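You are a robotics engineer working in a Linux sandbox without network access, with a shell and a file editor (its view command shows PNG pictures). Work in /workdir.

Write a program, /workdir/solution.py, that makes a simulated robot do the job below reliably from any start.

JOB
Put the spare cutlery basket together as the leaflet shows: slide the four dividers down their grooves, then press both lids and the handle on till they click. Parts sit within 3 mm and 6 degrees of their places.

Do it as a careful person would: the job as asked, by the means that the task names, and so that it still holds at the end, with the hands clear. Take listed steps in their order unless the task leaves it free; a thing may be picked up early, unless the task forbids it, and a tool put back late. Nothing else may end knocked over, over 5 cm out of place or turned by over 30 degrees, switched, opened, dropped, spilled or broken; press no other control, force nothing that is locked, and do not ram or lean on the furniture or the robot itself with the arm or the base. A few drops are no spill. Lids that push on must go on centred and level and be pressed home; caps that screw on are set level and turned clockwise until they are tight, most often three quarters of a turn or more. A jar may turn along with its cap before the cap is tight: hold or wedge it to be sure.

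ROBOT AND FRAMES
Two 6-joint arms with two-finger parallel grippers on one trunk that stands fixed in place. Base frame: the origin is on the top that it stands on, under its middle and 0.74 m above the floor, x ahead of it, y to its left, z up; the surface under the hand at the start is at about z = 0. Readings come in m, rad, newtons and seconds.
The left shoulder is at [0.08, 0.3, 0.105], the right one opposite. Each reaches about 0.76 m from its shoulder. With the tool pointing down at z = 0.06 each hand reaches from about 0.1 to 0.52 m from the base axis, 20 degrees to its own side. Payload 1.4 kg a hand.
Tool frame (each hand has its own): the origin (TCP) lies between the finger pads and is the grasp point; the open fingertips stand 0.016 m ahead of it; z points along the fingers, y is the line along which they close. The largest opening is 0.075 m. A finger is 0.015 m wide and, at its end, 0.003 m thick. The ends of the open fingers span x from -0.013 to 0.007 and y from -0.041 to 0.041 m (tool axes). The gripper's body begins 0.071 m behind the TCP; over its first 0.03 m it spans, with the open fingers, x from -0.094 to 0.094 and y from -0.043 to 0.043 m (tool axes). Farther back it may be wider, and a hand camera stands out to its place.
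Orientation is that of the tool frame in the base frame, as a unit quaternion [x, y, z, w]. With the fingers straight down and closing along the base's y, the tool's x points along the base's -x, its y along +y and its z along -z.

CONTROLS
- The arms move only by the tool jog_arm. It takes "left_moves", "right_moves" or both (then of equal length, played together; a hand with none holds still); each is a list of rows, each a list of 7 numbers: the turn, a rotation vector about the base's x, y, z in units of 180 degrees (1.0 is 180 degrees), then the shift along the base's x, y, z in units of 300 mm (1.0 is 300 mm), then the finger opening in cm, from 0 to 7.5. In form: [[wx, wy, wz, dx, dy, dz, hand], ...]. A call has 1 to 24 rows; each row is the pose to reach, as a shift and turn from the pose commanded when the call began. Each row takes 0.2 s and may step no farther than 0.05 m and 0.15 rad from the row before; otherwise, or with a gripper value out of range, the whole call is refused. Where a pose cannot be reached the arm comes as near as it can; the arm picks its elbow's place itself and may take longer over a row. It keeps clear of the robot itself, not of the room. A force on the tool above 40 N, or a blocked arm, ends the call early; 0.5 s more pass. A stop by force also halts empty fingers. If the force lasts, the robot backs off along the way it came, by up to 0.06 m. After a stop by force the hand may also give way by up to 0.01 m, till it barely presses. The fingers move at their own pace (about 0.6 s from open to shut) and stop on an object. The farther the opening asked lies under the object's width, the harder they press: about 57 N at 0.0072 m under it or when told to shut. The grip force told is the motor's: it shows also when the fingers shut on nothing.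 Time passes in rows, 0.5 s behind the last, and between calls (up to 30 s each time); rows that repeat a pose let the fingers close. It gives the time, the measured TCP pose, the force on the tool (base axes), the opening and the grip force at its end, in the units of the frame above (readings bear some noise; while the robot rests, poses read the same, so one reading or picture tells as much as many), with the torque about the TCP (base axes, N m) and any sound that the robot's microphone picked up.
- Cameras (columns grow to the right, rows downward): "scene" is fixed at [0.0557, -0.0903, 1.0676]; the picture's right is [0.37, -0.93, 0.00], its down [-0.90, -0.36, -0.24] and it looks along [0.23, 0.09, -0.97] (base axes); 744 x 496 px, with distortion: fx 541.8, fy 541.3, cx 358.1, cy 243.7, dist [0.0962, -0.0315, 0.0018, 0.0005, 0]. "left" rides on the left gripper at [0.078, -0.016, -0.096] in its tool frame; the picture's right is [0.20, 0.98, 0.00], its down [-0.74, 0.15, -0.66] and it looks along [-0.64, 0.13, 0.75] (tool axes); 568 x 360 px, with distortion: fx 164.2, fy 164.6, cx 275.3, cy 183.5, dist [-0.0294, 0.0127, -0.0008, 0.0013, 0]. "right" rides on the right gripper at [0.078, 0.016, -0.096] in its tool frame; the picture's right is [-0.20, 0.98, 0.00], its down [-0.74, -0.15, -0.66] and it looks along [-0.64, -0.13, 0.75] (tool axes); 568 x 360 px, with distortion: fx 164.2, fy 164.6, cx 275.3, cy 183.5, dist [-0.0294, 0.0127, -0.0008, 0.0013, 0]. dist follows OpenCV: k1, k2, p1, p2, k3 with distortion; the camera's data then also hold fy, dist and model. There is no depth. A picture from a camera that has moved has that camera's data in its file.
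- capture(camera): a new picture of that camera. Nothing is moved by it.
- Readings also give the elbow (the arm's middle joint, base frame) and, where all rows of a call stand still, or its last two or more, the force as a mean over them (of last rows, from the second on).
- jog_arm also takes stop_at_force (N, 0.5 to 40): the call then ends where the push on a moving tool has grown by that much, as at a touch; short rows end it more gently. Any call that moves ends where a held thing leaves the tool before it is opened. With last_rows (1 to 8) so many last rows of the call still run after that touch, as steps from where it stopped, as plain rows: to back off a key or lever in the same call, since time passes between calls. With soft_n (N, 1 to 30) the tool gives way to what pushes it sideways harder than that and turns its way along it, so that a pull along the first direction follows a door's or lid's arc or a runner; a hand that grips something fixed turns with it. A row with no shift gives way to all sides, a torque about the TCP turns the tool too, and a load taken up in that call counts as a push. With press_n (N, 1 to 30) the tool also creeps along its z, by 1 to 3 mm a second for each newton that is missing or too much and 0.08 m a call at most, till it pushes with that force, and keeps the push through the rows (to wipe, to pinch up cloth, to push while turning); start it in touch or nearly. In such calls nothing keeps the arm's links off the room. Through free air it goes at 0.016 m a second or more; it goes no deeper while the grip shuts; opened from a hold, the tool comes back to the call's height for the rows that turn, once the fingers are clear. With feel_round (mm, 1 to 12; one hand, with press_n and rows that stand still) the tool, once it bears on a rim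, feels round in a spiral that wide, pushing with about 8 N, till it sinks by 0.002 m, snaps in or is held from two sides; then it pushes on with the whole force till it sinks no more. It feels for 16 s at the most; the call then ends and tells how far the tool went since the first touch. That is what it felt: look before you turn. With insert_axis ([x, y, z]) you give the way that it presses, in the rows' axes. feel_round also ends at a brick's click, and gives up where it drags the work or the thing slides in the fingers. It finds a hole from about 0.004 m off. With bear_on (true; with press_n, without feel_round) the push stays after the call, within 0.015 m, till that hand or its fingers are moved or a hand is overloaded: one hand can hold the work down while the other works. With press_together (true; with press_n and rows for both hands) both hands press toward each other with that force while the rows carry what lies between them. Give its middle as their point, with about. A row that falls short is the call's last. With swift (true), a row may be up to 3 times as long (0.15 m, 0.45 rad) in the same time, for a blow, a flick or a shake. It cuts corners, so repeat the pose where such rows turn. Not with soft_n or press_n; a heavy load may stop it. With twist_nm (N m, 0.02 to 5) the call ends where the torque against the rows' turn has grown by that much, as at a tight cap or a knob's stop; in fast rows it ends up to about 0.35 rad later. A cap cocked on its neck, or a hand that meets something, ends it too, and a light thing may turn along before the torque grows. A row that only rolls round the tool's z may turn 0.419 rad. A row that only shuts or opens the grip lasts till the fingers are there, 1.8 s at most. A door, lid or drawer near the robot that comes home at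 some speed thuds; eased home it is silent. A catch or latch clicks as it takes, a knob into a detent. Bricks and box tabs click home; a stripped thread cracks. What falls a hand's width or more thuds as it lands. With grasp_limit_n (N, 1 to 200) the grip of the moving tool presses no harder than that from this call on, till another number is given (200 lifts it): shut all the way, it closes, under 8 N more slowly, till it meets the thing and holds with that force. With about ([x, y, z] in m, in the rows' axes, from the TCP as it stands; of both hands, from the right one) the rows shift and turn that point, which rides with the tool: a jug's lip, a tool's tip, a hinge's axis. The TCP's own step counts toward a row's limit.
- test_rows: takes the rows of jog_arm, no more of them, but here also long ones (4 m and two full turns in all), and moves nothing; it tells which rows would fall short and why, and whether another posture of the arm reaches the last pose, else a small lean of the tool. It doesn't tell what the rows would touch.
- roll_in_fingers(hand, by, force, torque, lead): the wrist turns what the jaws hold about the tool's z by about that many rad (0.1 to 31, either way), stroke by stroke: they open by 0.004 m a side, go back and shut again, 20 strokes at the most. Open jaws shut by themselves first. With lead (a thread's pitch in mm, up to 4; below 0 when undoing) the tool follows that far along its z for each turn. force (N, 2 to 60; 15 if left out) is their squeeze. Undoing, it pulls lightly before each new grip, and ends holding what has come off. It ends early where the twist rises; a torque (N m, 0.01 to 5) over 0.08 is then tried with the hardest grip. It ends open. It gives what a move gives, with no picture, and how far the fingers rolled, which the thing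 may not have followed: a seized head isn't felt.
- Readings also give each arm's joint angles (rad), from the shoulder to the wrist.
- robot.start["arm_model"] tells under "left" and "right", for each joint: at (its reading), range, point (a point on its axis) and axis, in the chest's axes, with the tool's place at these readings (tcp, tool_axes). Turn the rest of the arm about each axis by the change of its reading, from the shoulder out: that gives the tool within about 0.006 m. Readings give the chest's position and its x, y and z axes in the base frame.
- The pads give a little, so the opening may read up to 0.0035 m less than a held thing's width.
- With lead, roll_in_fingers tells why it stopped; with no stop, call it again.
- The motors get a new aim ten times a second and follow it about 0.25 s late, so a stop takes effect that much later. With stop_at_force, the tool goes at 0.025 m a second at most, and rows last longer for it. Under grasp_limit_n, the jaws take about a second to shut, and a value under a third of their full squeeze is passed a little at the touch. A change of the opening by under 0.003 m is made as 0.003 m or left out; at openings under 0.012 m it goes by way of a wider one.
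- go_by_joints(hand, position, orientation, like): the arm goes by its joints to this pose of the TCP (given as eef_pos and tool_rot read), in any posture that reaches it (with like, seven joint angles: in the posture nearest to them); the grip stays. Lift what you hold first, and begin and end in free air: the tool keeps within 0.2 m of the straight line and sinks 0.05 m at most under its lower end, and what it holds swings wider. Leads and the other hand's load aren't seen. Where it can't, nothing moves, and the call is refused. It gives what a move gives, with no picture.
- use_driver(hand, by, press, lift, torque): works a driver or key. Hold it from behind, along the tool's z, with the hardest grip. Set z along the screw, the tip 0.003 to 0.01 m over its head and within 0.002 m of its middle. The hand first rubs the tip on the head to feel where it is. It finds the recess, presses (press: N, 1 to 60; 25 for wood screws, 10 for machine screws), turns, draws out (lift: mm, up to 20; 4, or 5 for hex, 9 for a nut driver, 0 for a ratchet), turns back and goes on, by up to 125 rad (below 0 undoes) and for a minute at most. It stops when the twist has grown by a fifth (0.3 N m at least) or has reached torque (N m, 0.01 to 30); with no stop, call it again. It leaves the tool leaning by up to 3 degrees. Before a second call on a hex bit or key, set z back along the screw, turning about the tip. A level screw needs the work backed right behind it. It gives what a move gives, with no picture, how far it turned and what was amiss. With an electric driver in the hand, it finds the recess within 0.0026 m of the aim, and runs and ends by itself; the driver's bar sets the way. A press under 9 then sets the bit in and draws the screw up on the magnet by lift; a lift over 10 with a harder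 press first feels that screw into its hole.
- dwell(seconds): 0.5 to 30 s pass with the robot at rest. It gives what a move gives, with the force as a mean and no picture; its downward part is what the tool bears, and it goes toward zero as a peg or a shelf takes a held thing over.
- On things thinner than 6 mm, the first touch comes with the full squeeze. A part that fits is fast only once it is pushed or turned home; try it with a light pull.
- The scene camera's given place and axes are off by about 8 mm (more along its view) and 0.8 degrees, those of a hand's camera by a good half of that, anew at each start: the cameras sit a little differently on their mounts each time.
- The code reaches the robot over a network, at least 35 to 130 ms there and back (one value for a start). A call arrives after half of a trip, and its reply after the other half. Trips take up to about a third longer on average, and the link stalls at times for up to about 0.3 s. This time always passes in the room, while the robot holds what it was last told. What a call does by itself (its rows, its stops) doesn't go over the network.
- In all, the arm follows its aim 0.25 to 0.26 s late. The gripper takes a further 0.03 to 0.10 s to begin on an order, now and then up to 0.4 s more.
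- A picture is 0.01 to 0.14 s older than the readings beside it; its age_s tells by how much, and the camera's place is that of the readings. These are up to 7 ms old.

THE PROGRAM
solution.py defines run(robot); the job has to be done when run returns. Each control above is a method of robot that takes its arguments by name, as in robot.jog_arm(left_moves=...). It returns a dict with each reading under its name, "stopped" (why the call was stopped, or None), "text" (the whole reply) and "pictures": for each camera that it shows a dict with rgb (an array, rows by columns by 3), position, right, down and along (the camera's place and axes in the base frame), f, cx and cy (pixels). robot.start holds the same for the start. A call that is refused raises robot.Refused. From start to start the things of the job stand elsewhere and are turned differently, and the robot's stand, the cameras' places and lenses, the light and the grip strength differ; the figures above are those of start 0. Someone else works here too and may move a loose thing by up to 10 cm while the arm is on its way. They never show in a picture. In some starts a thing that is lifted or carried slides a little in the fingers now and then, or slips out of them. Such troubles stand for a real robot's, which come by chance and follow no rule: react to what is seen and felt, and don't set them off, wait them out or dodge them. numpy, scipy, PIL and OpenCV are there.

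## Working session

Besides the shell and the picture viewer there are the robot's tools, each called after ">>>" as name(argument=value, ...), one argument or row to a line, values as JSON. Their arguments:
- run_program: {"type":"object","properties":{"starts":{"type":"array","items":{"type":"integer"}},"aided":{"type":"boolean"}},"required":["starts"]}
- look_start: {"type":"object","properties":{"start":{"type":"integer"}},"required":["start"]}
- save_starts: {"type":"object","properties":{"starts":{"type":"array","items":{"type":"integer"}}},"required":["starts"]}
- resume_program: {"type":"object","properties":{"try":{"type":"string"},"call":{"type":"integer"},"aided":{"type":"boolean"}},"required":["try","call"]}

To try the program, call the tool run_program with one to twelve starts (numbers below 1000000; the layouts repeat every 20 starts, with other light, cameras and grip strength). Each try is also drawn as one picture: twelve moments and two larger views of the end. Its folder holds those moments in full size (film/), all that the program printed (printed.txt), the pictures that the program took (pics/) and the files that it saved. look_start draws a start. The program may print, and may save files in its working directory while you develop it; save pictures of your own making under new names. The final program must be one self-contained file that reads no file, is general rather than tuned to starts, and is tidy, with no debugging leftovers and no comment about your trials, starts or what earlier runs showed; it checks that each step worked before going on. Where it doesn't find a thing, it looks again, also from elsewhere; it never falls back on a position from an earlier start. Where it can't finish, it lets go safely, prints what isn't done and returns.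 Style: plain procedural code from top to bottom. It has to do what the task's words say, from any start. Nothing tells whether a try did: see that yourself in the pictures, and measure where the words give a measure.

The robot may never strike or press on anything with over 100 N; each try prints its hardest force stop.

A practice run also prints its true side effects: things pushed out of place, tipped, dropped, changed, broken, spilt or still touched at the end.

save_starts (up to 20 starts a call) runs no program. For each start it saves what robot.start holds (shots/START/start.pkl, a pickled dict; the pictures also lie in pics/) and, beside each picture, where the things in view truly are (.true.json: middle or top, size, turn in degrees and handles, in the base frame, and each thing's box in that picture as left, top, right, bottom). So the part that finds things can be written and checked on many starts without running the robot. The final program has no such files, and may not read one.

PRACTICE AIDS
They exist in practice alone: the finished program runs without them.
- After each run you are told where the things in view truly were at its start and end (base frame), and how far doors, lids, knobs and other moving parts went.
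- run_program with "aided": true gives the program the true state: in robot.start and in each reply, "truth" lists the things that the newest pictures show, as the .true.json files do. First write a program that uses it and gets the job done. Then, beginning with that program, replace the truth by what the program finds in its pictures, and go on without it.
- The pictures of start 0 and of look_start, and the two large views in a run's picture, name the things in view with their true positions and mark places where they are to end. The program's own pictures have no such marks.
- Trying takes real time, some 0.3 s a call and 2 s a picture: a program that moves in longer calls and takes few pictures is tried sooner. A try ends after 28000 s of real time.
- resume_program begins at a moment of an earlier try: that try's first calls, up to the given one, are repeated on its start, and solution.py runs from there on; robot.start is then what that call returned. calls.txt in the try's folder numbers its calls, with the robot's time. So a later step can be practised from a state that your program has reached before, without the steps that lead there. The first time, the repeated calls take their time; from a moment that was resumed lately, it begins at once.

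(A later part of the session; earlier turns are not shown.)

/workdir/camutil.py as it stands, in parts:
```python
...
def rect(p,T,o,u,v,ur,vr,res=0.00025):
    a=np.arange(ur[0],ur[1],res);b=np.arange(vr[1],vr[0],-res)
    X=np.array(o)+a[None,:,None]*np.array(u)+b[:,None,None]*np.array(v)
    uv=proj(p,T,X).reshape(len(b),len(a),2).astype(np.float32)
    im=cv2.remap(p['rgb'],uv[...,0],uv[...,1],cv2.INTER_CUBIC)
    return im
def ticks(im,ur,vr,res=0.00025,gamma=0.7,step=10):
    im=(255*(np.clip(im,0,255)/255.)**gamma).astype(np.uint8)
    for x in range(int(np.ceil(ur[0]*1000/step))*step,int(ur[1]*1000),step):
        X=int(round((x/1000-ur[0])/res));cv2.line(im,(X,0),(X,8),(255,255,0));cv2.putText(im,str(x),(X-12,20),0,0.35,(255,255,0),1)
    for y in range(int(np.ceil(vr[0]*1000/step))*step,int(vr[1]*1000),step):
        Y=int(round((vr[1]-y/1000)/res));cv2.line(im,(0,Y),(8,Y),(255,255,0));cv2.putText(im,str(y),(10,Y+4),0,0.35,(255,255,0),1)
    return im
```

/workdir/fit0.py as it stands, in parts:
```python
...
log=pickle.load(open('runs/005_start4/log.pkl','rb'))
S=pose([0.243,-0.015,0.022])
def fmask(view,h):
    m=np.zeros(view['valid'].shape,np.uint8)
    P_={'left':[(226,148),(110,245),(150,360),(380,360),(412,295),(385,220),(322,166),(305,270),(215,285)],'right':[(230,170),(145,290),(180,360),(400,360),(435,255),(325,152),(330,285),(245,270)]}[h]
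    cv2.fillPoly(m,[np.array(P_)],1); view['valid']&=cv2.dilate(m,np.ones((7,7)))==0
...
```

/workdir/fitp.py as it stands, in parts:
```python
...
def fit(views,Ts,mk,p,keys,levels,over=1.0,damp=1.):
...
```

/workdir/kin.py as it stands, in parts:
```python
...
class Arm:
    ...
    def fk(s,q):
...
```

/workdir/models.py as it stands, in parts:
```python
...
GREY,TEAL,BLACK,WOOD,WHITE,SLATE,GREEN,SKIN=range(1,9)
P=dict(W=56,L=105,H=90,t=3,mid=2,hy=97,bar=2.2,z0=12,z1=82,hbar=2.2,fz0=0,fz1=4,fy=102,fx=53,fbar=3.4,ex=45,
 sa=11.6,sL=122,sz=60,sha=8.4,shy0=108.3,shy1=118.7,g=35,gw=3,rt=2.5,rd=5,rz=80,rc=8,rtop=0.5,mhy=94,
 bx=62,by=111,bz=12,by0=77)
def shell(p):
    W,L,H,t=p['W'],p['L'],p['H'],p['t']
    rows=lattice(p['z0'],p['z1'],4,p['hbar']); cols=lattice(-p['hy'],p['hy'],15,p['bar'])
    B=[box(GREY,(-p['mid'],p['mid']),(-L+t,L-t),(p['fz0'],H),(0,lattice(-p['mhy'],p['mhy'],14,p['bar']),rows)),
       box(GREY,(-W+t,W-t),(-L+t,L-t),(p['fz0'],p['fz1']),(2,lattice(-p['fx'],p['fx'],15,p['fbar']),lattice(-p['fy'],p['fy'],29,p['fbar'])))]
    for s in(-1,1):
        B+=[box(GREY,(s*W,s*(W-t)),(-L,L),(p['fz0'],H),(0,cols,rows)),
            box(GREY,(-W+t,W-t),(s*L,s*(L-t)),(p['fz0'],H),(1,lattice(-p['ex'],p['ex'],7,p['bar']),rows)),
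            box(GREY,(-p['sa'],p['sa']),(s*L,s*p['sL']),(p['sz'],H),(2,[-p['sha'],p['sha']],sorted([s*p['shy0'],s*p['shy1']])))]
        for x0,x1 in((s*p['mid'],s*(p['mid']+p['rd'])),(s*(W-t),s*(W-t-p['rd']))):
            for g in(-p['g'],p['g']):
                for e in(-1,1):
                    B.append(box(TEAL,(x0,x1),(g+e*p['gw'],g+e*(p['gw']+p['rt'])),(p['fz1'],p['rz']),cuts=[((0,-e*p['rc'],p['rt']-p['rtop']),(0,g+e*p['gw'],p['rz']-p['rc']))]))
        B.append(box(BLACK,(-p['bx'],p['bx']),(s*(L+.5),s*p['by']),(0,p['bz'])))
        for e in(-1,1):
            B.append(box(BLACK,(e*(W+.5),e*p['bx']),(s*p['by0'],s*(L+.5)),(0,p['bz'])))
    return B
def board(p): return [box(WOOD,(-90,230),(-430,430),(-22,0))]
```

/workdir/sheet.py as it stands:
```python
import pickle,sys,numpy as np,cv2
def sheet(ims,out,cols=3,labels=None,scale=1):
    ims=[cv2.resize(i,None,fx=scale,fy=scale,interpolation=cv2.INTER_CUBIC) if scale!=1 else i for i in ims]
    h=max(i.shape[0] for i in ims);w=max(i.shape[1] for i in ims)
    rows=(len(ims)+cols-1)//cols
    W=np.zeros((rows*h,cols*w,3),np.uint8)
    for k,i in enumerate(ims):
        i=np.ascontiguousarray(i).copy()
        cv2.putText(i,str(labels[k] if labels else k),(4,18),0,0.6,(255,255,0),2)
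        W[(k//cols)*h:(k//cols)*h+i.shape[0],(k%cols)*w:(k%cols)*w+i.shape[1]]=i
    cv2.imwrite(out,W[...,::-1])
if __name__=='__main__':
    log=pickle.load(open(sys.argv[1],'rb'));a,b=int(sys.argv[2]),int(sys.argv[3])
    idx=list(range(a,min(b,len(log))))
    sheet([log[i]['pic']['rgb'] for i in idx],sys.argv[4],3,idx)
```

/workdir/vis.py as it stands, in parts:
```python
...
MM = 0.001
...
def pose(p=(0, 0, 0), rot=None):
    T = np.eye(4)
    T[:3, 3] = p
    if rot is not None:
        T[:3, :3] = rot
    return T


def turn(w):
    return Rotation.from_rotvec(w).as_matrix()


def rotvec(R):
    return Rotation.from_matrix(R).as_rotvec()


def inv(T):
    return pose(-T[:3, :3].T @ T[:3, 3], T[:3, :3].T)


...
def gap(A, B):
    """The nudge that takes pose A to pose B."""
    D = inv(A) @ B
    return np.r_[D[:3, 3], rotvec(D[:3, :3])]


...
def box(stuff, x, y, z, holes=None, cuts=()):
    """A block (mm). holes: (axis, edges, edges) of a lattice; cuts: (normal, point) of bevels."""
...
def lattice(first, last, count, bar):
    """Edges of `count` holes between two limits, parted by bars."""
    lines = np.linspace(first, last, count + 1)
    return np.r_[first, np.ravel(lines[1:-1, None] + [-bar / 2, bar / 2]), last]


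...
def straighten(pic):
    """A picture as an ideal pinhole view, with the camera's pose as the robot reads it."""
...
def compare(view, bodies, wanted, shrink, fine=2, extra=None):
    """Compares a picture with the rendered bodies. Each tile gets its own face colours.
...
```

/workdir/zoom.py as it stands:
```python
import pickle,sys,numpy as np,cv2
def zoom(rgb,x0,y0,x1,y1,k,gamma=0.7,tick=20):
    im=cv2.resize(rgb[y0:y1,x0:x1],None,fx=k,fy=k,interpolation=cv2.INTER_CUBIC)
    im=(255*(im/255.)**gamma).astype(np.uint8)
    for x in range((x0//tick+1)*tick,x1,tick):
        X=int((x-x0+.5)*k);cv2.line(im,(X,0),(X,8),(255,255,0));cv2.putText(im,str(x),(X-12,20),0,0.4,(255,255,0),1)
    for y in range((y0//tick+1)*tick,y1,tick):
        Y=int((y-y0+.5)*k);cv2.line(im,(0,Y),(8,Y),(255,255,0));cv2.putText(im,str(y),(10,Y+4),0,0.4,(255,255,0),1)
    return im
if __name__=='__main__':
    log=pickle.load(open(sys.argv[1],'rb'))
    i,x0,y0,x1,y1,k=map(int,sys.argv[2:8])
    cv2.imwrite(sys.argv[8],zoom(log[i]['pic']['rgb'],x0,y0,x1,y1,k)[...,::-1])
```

View /workdir/v/a.png

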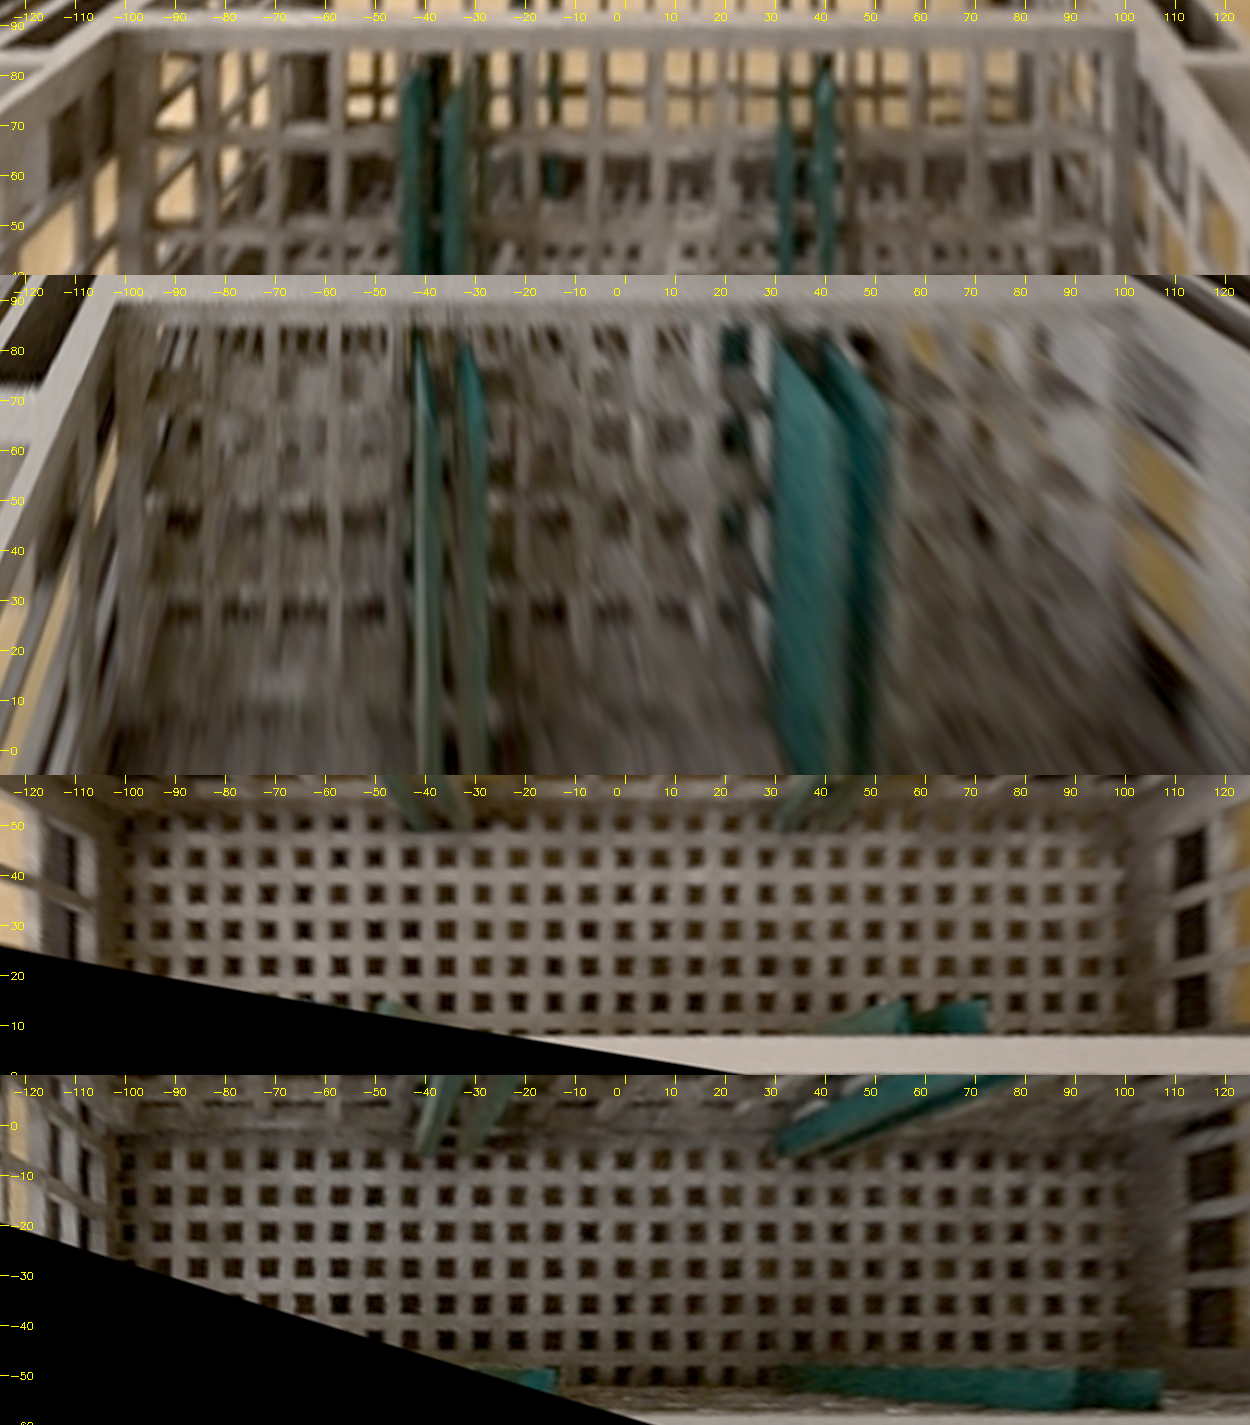

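```bash
cd /workdir; python3 - <<'EOF'
s=open('models.py').read()
s=s.replace("lattice(-p['mhy'],p['mhy'],14,p['bar']),rows)","lattice(-p['mhy'],p['mhy'],15,p['bar']),lattice(p['mz0'],p['mz1'],4,p['hbar']))")
s=s.replace("fy=102,fx=53","fy=103,fx=54").replace("mhy=94","mhy=97,mz0=9,mz1=85,flo=2").replace("(p['fz0'],p['fz1']),(2","(p['flo'],p['fz1']),(2").replace("rz=80,rc=8","rz=81,rc=10")
open('models.py','w').write(s)
EOF
cat > fit1.py <<'EOF'
from fitp import *
from models import *
from fit0 import log,fmask
T1,_=pickle.load(open('T3.pkl','rb'))
views={}
for i in T1:
    views[i]=straighten(log[i]['pic']);fmask(views[i],log[i]['h'])
def mk(p,i,T):
    return [(shell(p),T[0]),(board(p),T[0])]
Ts={i:T1[i] for i in T1}
p=dict(P)
Ts,p=fit(views,Ts,mk,p,[],[1]*5,1.8)
Ts,p=fit(views,Ts,mk,p,['fz1','flo','fbar','fx','fy','gw','rt','rd','rz','rc','rtop','g','sz','sha','shy0','shy1','sa','bx','by','bz','by0','bar','hbar'],[1]*8,1.5)
pickle.dump((Ts,p),open('T4.pkl','wb'))
EOF
time python3 fit1.py | tail -8
```

```text
1 q [0.78 0.79 0.76 0.8  0.73 0.83 0.76 0.78 0.77]
    {'fz1': 4.05, 'flo': 3.56, 'fbar': 3.06, 'fx': 54.08, 'fy': 103.43, 'gw': 2.49, 'rt': 3.25, 'rd': 5.07, 'rz': 81.88, 'rc': 7.72, 'rtop': 1.43, 'g': 35.98, 'sz': 63.64, 'sha': 8.33, 'shy0': 108.2, 'shy1': 118.85, 'sa': 11.6, 'bx': 64.44, 'by': 113.45, 'bz': 13.72, 'by0': 75.4, 'bar': 1.92, 'hbar': 2.2}
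1 q [0.8  0.79 0.76 0.8  0.73 0.83 0.76 0.78 0.77]
    {'fz1': 4.08, 'flo': 3.63, 'fbar': 3.06, 'fx': 54.07, 'fy': 103.42, 'gw': 2.5, 'rt': 3.23, 'rd': 5.06, 'rz': 81.95, 'rc': 6.72, 'rtop': 1.23, 'g': 36.01, 'sz': 63.59, 'sha': 8.33, 'shy0': 108.2, 'shy1': 118.84, 'sa': 11.6, 'bx': 64.42, 'by': 113.46, 'bz': 13.73, 'by0': 75.36, 'bar': 1.91, 'hbar': 2.18}
1 q [0.8  0.79 0.76 0.8  0.73 0.83 0.76 0.78 0.77]
    {'fz1': 4.08, 'flo': 3.67, 'fbar': 3.06, 'fx': 54.07, 'fy': 103.41, 'gw': 2.52, 'rt': 3.22, 'rd': 5.05, 'rz': 82.04, 'rc': 6.07, 'rtop': 1.08, 'g': 36.03, 'sz': 63.68, 'sha': 8.33, 'shy0': 108.2, 'shy1': 118.84, 'sa': 11.6, 'bx': 64.41, 'by': 113.46, 'bz': 13.73, 'by0': 75.3, 'bar': 1.9, 'hbar': 2.17}
1 q [0.8  0.79 0.76 0.8  0.73 0.83 0.76 0.78 0.77]
    {'fz1': 4.09, 'flo': 3.68, 'fbar': 3.06, 'fx': 54.07, 'fy': 103.41, 'gw': 2.52, 'rt': 3.24, 'rd': 5.04, 'rz': 82.06, 'rc': 6.03, 'rtop': 1.05, 'g': 36.03, 'sz': 63.63, 'sha': 8.33, 'shy0': 108.2, 'shy1': 118.84, 'sa': 11.6, 'bx': 64.41, 'by': 113.44, 'bz': 13.74, 'by0': 75.29, 'bar': 1.9, 'hbar': 2.17}
real	4m38.948s
user	8m5.790s
sys	0m24.658s
```

```bash
cd /workdir; python3 - <<'EOF'
import re
s=open('models.py').read()
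s=re.sub(r"P=dict\(.*?by0=77\)","""P=dict(W=56,L=105,H=90,t=3,mid=2,hy=97,bar=2,z0=12,z1=82,hbar=2.1,fz0=0,fz1=4,fy=103.4,fx=54.1,fbar=3.05,ex=45,
 sa=11.5,sL=122,sz=63.6,sha=8.35,shy0=108.2,shy1=118.8,g=36,gw=2.5,rt=3.1,rd=5,rz=82,rc=6,rtop=1,mhy=97,mz0=9,mz1=85,flo=3.8,
 bx=64.4,by=113.4,bz=13.8,by0=75.3)""",s,flags=re.S)
open('models.py','w').write(s)
EOF
cat > fit2.py <<'EOF'
from fitp import *
from models import *
from fit0 import log,fmask,S
from kin import *
np.set_printoptions(precision=2,suppress=True,linewidth=200)
T1,_=pickle.load(open('T4.pkl','rb'))
st=pickle.load(open('shots/4/start.pkl','rb'));A={h:Arm(st,h) for h in('left','right')}
views={}
for i in range(len(log)):
    views[i]=straighten(log[i]['pic']);fmask(views[i],log[i]['h'])
def mk(p,i,T): return [(shell(p),T[0]),(board(p),T[0])]
def tool(i):
    h=log[i]['h'];return pose(log[i]['r'][h+'_eef_pos'],Rotation.from_quat(log[i]['r'][h+'_tool_rot']).as_matrix())
def dq(i,T):
    h=log[i]['h'];q=np.array(log[i]['r'][h+'_joint angles'])[J];p,R,Jm=A[h].fk(q)
    X=inv(tool(i))@views[i]['read'];Tt=S@inv(T)@inv(X);T0=tool(i)
    e=np.r_[Tt[:3,3]-T0[:3,3],rotvec(Tt[:3,:3]@T0[:3,:3].T)]
    return e,np.linalg.solve(Jm,e),Jm,X
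Ts={}
for i in [3,4,5,6,7,8,10,11,12,13,14,15,16,17,18,19,20,21,25,28,29,30,31,32,33]:
    near=min([j for j in T1 if log[j]['h']==log[i]['h']],key=lambda j:np.linalg.norm(gap(tool(i),tool(j))*[1,1,1,.1,.1,.1]))
    e,d,_,_=dq(near,T1[near][0]);_,_,Jm,X=dq(i,T1[near][0]);e=Jm@d;T0=tool(i)
    Ts[i]=[inv(pose(T0[:3,3]+e[:3],turn(e[3:])@T0[:3,:3])@X)@S]
Ts,p=fit(views,Ts,mk,dict(P),[],[4]*4+[2]*6+[1]*4,1.5)
pickle.dump((Ts,p),open('T5.pkl','wb'))
for i in Ts:
    e,d,_,X=dq(i,Ts[i][0]);h=log[i]['h'];print(i,h,e[:3]*1e3,np.degrees(e[3:]),'dq',np.degrees(d),'q',np.array(log[i]['r'][h+'_joint angles'])[J])
EOF
time python3 fit2.py
```

```text
4 q [0.81 0.44 0.57 0.62 0.59 0.72 0.6  0.55 0.58 0.42 0.49 0.49 0.33 0.61 0.38 0.59 0.48 0.47 0.32 0.64 0.61 0.61 0.5  0.4  0.63]
4 q [0.81 0.48 0.73 0.69 0.46 0.72 0.63 0.63 0.63 0.47 0.51 0.48 0.46 0.64 0.46 0.61 0.63 0.64 0.7  0.78 0.62 0.64 0.52 0.4  0.67]
4 q [0.81 0.48 0.76 0.67 0.56 0.71 0.63 0.6  0.65 0.51 0.56 0.47 0.49 0.64 0.51 0.61 0.65 0.73 0.68 0.75 0.62 0.64 0.55 0.42 0.67]
4 q [0.81 0.48 0.76 0.68 0.56 0.68 0.64 0.59 0.66 0.51 0.57 0.48 0.5  0.63 0.51 0.61 0.66 0.74 0.67 0.74 0.64 0.65 0.55 0.45 0.66]
2 q [0.82 0.56 0.64 0.56 0.29 0.51 0.47 0.52 0.56 0.31 0.37 0.65 0.42 0.63 0.48 0.49 0.38 0.67 0.6  0.59 0.59 0.6  0.47 0.39 0.64]
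2 q [0.84 0.64 0.68 0.63 0.36 0.6  0.54 0.54 0.58 0.42 0.41 0.72 0.46 0.66 0.54 0.59 0.43 0.77 0.62 0.63 0.63 0.63 0.46 0.44 0.67]
2 q [0.85 0.67 0.71 0.65 0.39 0.64 0.6  0.54 0.63 0.48 0.48 0.73 0.5  0.67 0.63 0.74 0.47 0.8  0.62 0.7  0.63 0.65 0.47 0.46 0.68]
2 q [0.85 0.69 0.73 0.67 0.36 0.64 0.62 0.53 0.77 0.49 0.61 0.73 0.56 0.68 0.66 0.76 0.51 0.81 0.63 0.71 0.63 0.65 0.49 0.5  0.68]
2 q [0.85 0.7  0.73 0.68 0.4  0.66 0.63 0.53 0.81 0.49 0.68 0.73 0.62 0.68 0.67 0.76 0.53 0.81 0.63 0.73 0.63 0.65 0.51 0.59 0.67]
2 q [0.85 0.69 0.73 0.68 0.36 0.66 0.65 0.53 0.81 0.49 0.69 0.73 0.65 0.68 0.66 0.76 0.56 0.81 0.64 0.73 0.63 0.65 0.52 0.66 0.67]
1 q [0.79 0.65 0.72 0.8  0.29 0.55 0.73 0.51 0.87 0.41 0.75 0.8  0.72 0.66 0.74 0.81 0.61 0.82 0.64 0.73 0.69 0.73 0.54 0.75 0.74]
1 q [0.8  0.66 0.75 0.82 0.33 0.71 0.79 0.54 0.88 0.41 0.76 0.8  0.74 0.73 0.75 0.83 0.74 0.83 0.68 0.77 0.75 0.76 0.66 0.77 0.78]
1 q [0.8  0.66 0.75 0.82 0.38 0.78 0.8  0.59 0.88 0.41 0.76 0.8  0.74 0.74 0.75 0.83 0.83 0.83 0.69 0.79 0.75 0.76 0.76 0.77 0.78]
1 q [0.8  0.66 0.75 0.82 0.37 0.78 0.8  0.81 0.88 0.41 0.76 0.8  0.74 0.73 0.75 0.83 0.85 0.83 0.69 0.8  0.75 0.76 0.78 0.77 0.78]
3 left [ 2.36  7.49 -9.58] [ 1.25  2.33 -2.16] dq [-2.44  1.31  0.69 -0.46 -2.14 -4.21] q [ 0.54 -0.31  2.01  0.99  1.83  0.48]
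4 left [  3.82   8.12 -10.98] [ 1.92  2.21 -2.1 ] dq [-2.97  1.44  0.89 -1.18 -2.6  -4.7 ] q [ 0.62 -0.46  2.26  0.74  1.96  0.51]
5 left [ 0.66  5.93 -8.43] [ 0.69  2.24 -2.22] dq [-1.74  1.18  0.68 -0.13 -1.64 -3.68] q [ 0.48 -0.19  1.84  1.17  1.73  0.46]
6 left [ 2.44  3.35 -7.73] [ 0.3   1.72 -2.16] dq [-1.42  1.62  0.18  0.26 -1.62 -3.25] q [ 0.44 -0.19  1.85  1.14  1.46 -0.32]
7 left [  6.16 -17.22 -48.98] [-7.29  7.48 -1.52] dq [-3.14  5.88  5.5  -5.97 -9.57 -4.18] q [ 0.33 -0.11  1.82  1.38  1.4  -1.23]
8 left [ 2.39  3.13 -6.58] [-0.06  2.2  -1.44] dq [-1.54  1.78 -0.31  0.8  -1.49 -2.89] q [ 0.56 -0.02  1.78  1.28  1.42 -1.  ]
10 left [ 3.8   4.56 -8.2 ] [ 0.9   1.52 -1.74] dq [-1.63  1.39  0.35  0.71 -1.35 -3.21] q [ 0.83 -0.06  1.7   1.25  1.33 -0.71]
11 left [  5.91   6.57 -10.05] [ 1.76  1.27 -1.79] dq [-1.53  1.52  0.08  1.15 -1.12 -3.19] q [ 1.02  0.22  1.48  1.15  1.39 -0.53]
12 left [  6.54   7.21 -10.93] [ 1.91  1.15 -1.89] dq [-1.46  1.46  0.1   1.2  -1.14 -3.19] q [ 1.09  0.38  1.32  1.12  1.41 -0.46]
13 left [ 0.82  8.35 -4.06] [ 0.84 -2.14 -2.71] dq [ 0.32 -2.3   4.18 -2.43  1.81 -2.74] q [1.   0.41 1.25 1.31 1.6  0.2 ]
14 left [ 1.72  9.88 -7.98] [ 1.64  2.14 -2.07] dq [-1.35  0.98  0.48  0.76 -0.88 -3.36] q [0.83 0.4  1.27 1.35 1.7  0.81]
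15 left [ 1.68  9.5  -7.02] [ 1.42  2.16 -1.93] dq [-1.26  1.19  0.1   1.1  -0.67 -3.16] q [0.79 0.48 1.18 1.44 1.61 0.79]
16 left [  5.14  12.48 -10.68] [ 2.93  2.04 -1.84] dq [-2.15  0.38  1.53 -0.13 -1.34 -4.17] q [1.03 0.14 1.49 1.23 2.01 0.97]
17 left [  5.52  13.36 -10.19] [ 3.41  1.64 -1.66] dq [-2.14  0.06  1.88 -0.06 -1.03 -4.12] q [1.19 0.07 1.56 1.3  2.05 1.14]
18 left [  5.42  12.43 -11.43] [ 3.47  1.76 -2.04] dq [-1.72 -0.07  2.19 -0.42 -1.26 -4.16] q [1.17 0.37 1.21 1.29 2.12 1.09]
19 left [ 2.36 10.37 -8.74] [ 1.81  2.19 -2.06] dq [-1.34  0.9   0.57  0.81 -0.95 -3.34] q [0.85 0.59 0.92 1.48 1.73 0.84]
20 left [ 1.28  6.85 -5.35] [ 0.44  2.29 -1.86] dq [-1.23  1.55 -0.49  1.08 -0.85 -3.09] q [0.57 0.35 1.36 1.44 1.58 0.57]
21 left [ 0.72  5.69 -8.5 ] [ 0.97  2.34 -2.35] dq [-1.77  1.01  0.76 -0.03 -1.79 -3.8 ] q [ 0.51 -0.21  1.73  1.24  1.78  0.47]
25 right [-3.29 -0.02 -0.96] [-0.01 -0.16 -2.38] dq [-0.21 -0.58  0.75 -0.33  0.03  2.17] q [ 0.14 -0.05  2.07  1.12  1.57 -0.64]
28 right [-2.98 -2.47 -6.57] [ 2.17  0.06 -2.19] dq [-1.75 -1.23  2.59 -1.87 -2.11  0.54] q [ 0.23 -0.02  1.69  1.43  1.41 -1.33]
29 right [-4.29 -2.88 -6.03] [ 0.82  1.24 -1.87] dq [-0.73 -1.08  2.36 -1.25 -1.22  1.41] q [ 0.8  -0.09  1.76  1.28  1.39 -0.76]
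30 right [-4.1  -4.59 -6.72] [ 0.65  1.33 -2.18] dq [-0.8  -1.1   2.74 -1.5  -1.36  1.49] q [ 0.96  0.16  1.6   1.31  1.51 -0.61]
31 right [-3.84 -4.03 -7.05] [ 0.43  1.65 -1.75] dq [-0.63 -1.03  2.81 -1.5  -1.24  1.54] q [ 0.97  0.14  1.54  1.19  1.38 -0.58]
32 right [-6.47 -1.46 -6.58] [ 1.06  1.56 -1.76] dq [-0.34 -1.22  3.15 -1.59 -1.6   1.72] q [0.84 0.32 1.38 1.28 1.62 0.3 ]
33 right [-4.06 -0.11 -5.17] [ 1.93  0.81 -1.3 ] dq [-1.16 -1.11  2.14 -0.99 -1.88  0.93] q [ 0.29 -0.25  1.74  1.26  1.37 -0.46]
real	0m17.706s
user	0m29.705s
sys	0m3.146s
```

```bash
cd /workdir; cat > rect2.py <<'EOF'
import pickle,sys
from camutil import *
log=pickle.load(open('runs/005_start4/log.pkl','rb'))
Ts,p=pickle.load(open('T5.pkl','rb'))
Ts={i:np.linalg.inv(T[0]) for i,T in Ts.items()}
def R_(i,o,u,v,ur,vr,res=0.0002): return ticks(rect(log[i]['pic'],Ts[i],o,u,v,ur,vr,res),ur,vr,res)
u=(-.04,.04);v=(-.01,.09)
A=np.hstack([R_(19,(.05,.198,0),(1,0,0),(0,0,1),u,v),R_(14,(.05,.198,0),(1,0,0),(0,0,1),u,v),R_(8,(.05,.202,0),(1,0,0),(0,0,1),u,v),R_(20,(.05,.253,0),(1,0,0),(0,0,1),u,v)])
B=R_(5,(.145-.0095,.24,0),(0,1,0),(0,0,1),(-.16,.16),(-.01,.11))
C=R_(25,(.035,-.28,0.012),(0,1,0),(1,0,0),(-.16,.16),(-.04,.04))
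cv2.imwrite('v/a.png',np.vstack([A[:,:1600],B[:,:1600],C[:,:1600]])[...,::-1])
from zoom import zoom
cv2.imwrite('v/b.png',np.vstack([zoom(log[23]['pic']['rgb'],90,0,420,150,5,0.6),zoom(log[24]['pic']['rgb'],120,90,450,200,5,.6)])[...,::-1])
EOF
python3 rect2.py
```

```text
(no output)
```

View /workdir/v/a.png

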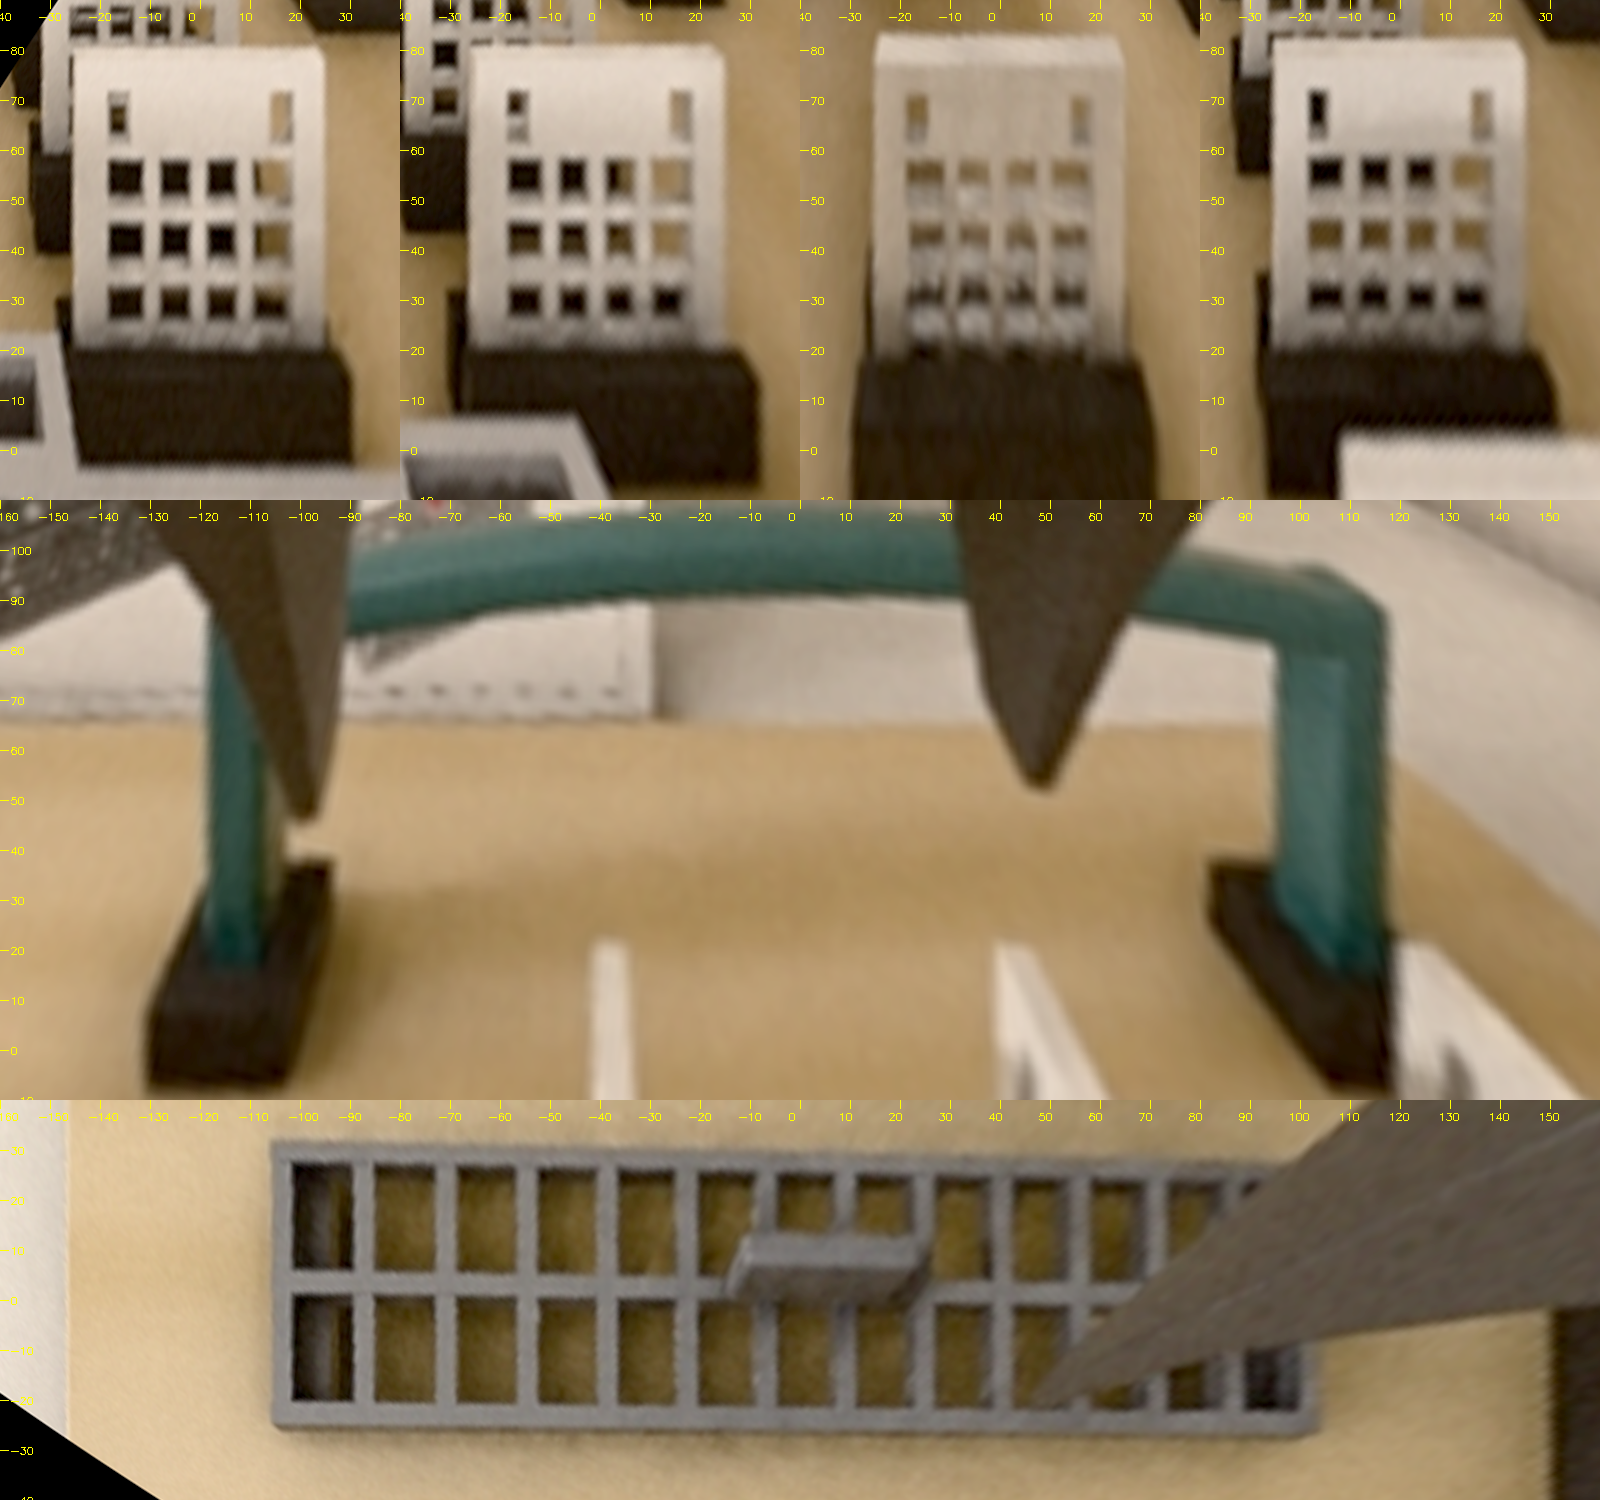

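View /workdir/v/b.png

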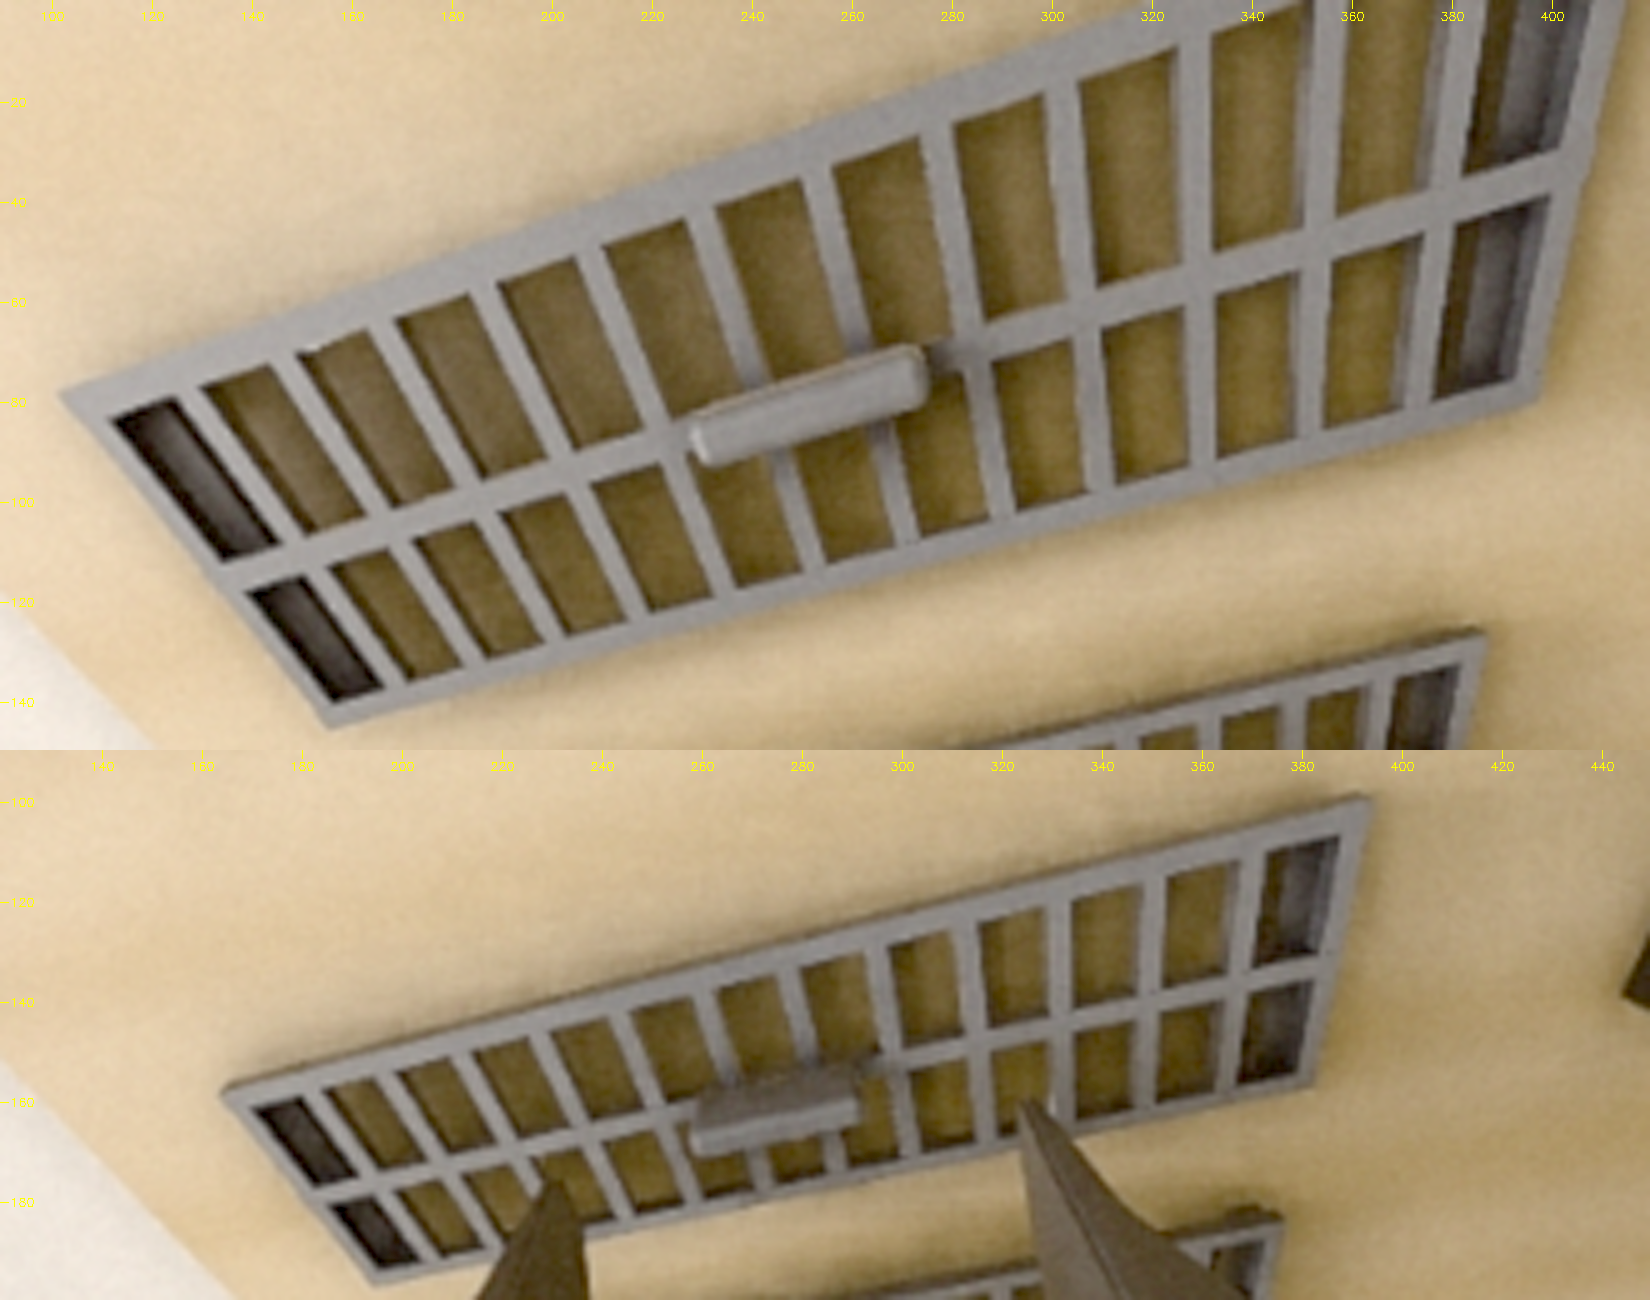

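```bash
cd /workdir; cat >> models.py <<'EOF'
P.update(dw=24.5,dh=78,dt=2,dhx=18.5,dz0=6,dz1=72,dbar=2.4,dhbar=2.4,dpx=14.5,dpz=60,dpt=2.05,
  stx=28,st0=2.6,st1=8,stz=18,hsx=19,hsy=13,hsz=16,
  lL=103,lW=27,lz0=8,lz1=12,lhy=99,lhx=23,lbar=3,ly0=93,ly1=101,lpx=24,tl=16,tw=3,tz=26,
  hy_=113.5,hlx=9,hly=6,hz=102,hsag=13,hth=11,hbw=9,hlz=91,hpz=20,hpx=8,hpy=5)
def divider(p):
    return [box(WHITE,(-p['dw'],p['dw']),(-p['dt'],p['dt']),(0,p['dh']),(1,lattice(-p['dhx'],p['dhx'],4,p['dbar']),lattice(p['dz0'],p['dz1'],5,p['dhbar']))),
            box(WHITE,(-p['dpx'],p['dpx']),(-p['dpt'],p['dpt']),(p['dpz'],p['dz1']))]
def lid(p):
    return [box(SLATE,(-p['lW'],p['lW']),(-p['lL'],p['lL']),(p['lz0'],p['lz1']),(2,lattice(-p['lhx'],p['lhx'],2,p['lbar']),lattice(-p['lhy'],p['lhy'],13,p['lbar']))),
            box(SLATE,(-p['tw'],p['tw']),(-p['tl'],p['tl']),(p['lz1'],p['tz']))]+[box(SKIN,(-p['lpx'],p['lpx']),(s*p['ly0'],s*p['ly1']),(0,p['lz0'])) for s in(-1,1)]
def handle(p):
    B=[]
    for s in(-1,1):
        B.append(box(GREEN,(-p['hlx'],p['hlx']),(s*p['hy_']-p['hly'],s*p['hy_']+p['hly']),(p['hpz'],p['hlz'])))
        B.append(box(GREEN,(-p['hpx'],p['hpx']),(s*p['hy_']-p['hpy'],s*p['hy_']+p['hpy']),(0,p['hpz'])))
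    ys=np.linspace(-p['hy_'],p['hy_'],11);zs=p['hz']-p['hsag']*(ys/p['hy_'])**2
    for y0,y1,z0,z1 in zip(ys,ys[1:],zs,zs[1:]):
        n=np.array([0,z0-z1,y1-y0])
        B.append(box(GREEN,(-p['hbw'],p['hbw']),(y0,y1),(min(z0,z1)-p['hth']-1,max(z0,z1)+1),cuts=[(n,(0,y0,z0)),(-n,(0,y0,z0-p['hth']))]))
    return B
def stands(p):
    B=[box(BLACK,(50-p['stx'],50+p['stx']),(y+s*p['st0'],y+s*p['st1']),(0,p['stz'])) for y in(200,255,310,365) for s in(-1,1)]
    return B+[box(BLACK,(145-p['hsx'],145+p['hsx']),(240+s*p['hy_']-p['hsy'],240+s*p['hy_']+p['hsy']),(0,p['hsz'])) for s in(-1,1)]
EOF
cat > fit3.py <<'EOF'
from fitp import *
from models import *
from fit0 import log,fmask,S
from sheet import sheet
T1,_=pickle.load(open('T5.pkl','rb'))
views={}
for i in range(len(log)):
    views[i]=straighten(log[i]['pic']);fmask(views[i],log[i]['h'])
def moved(B,d):
    d=np.array(d)*MM;out=[]
    for b in B:
        b=dict(b,lo=b['lo']+d,hi=b['hi']+d,corners=b['corners']+d,cuts=[(n,q+d) for n,q in b['cuts']])
        if b['holes']:
            a=b['holes'][0];k=[j for j in range(3) if j!=a];b['holes']=(a,np.float32(b['holes'][1]+d[k[0]]),np.float32(b['holes'][2]+d[k[1]]))
        out.append(b)
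    return out
def mk(p,i,T):
    B=shell(p)+stands(p)+moved(handle(p),(145+p['ox'],240+p['oy'],0))
    for y in(200,255,310,365): B+=moved(divider(p),(50+p['ox'],y+p['oy'],0))
    for x in(35,125): B+=moved(lid(p),(x+p['ox'],-280+p['oy'],0))
    return [(B,T[0]),(board(p),T[0])]
def show(Ts,p,ids,out,rows=200):
    ims=[]
    for i in ids:
        v=dict(views[i],debug=1);compare(v,mk(p,i,Ts[i]),[0],1);(x0,y0,w,h),syn=v['debug'];im=np.zeros_like(v['image']);im[y0:y0+h,x0:x0+w]=syn
        ims.append(np.clip(np.vstack([v['image'][:rows],im[:rows]]),0,255).astype(np.uint8))
    sheet(ims,out,2,ids,1.6)
if __name__=='__main__':
  p=dict(P,ox=0,oy=0)
  if sys.argv[1]=='a':
    Ts={i:T1[i] for i in(3,4,5,6,8,10,19,20)}
    Ts[9]=[T1[8][0]];Ts[9]=[inv(views[9]['read'])@views[8]['read']@T1[8][0]]
    Ts,p=fit(views,Ts,mk,p,[],[4,4,2,2,2,1,1,1],1.5)
    Ts,p=fit(views,Ts,mk,p,'ox oy dw dh dt dhx dz0 dz1 dbar dhbar dpx dpz stx st0 st1 stz hsx hsy hsz hy_ hlx hly hz hsag hth hbw hlz'.split(),[1]*6,1.5)
    pickle.dump((Ts,p),open('T6.pkl','wb'));show(Ts,p,[4,6,8,9],'v/a.png')
  else:
    Ts={i:T1[i] for i in(25,28,33)}
    for i in (22,23,24,26,27): Ts[i]=[inv(views[i]['read'])@views[25]['read']@T1[25][0]]
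    Ts,p=fit(views,Ts,mk,p,[],[4]*6+[2]*5+[1]*3,1.5)
    Ts,p=fit(views,Ts,mk,p,'ox oy lL lW lz0 lz1 lhy lhx lbar ly0 ly1 tl tw tz'.split(),[1]*6,1.5)
    pickle.dump((Ts,p),open('T7.pkl','wb'));show(Ts,p,[23,25,26,33],'v/b.png')
EOF
time python3 fit3.py a | tail -4;  time python3 fit3.py b | tail -4
```

```text
1 q [0.83 0.75 0.81 0.84 0.64 0.81 0.84 0.85 0.65]
    {'ox': 0.05, 'oy': 0.14, 'dw': 24.96, 'dh': 78.11, 'dt': 2.02, 'dhx': 18.61, 'dz0': 8.32, 'dz1': 71.56, 'dbar': 1.58, 'dhbar': 1.64, 'dpx': 14.08, 'dpz': 60.67, 'stx': 27.58, 'st0': 1.85, 'st1': 9.44, 'stz': 21.5, 'hsx': 17.88, 'hsy': 14.08, 'hsz': 15.56, 'hy_': 113.4, 'hlx': 8.51, 'hly': 5.56, 'hz': 100.06, 'hsag': 13.79, 'hth': 9.81, 'hbw': 8.89, 'hlz': 87.88}
1 q [0.83 0.75 0.81 0.84 0.64 0.81 0.84 0.85 0.66]
    {'ox': 0.04, 'oy': 0.13, 'dw': 24.94, 'dh': 78.08, 'dt': 2.03, 'dhx': 18.61, 'dz0': 8.36, 'dz1': 71.55, 'dbar': 1.53, 'dhbar': 1.57, 'dpx': 14.08, 'dpz': 60.64, 'stx': 27.58, 'st0': 1.85, 'st1': 9.43, 'stz': 21.64, 'hsx': 17.89, 'hsy': 14.08, 'hsz': 15.54, 'hy_': 113.4, 'hlx': 8.53, 'hly': 5.55, 'hz': 99.98, 'hsag': 13.77, 'hth': 9.7, 'hbw': 8.96, 'hlz': 87.85}
Still running in the background as job /tmp/bash_jobs.1000/a754b0ef4d94 (pid 1431).
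real	7m11.925s
user	11m37.295s
sys	0m16.419s
```

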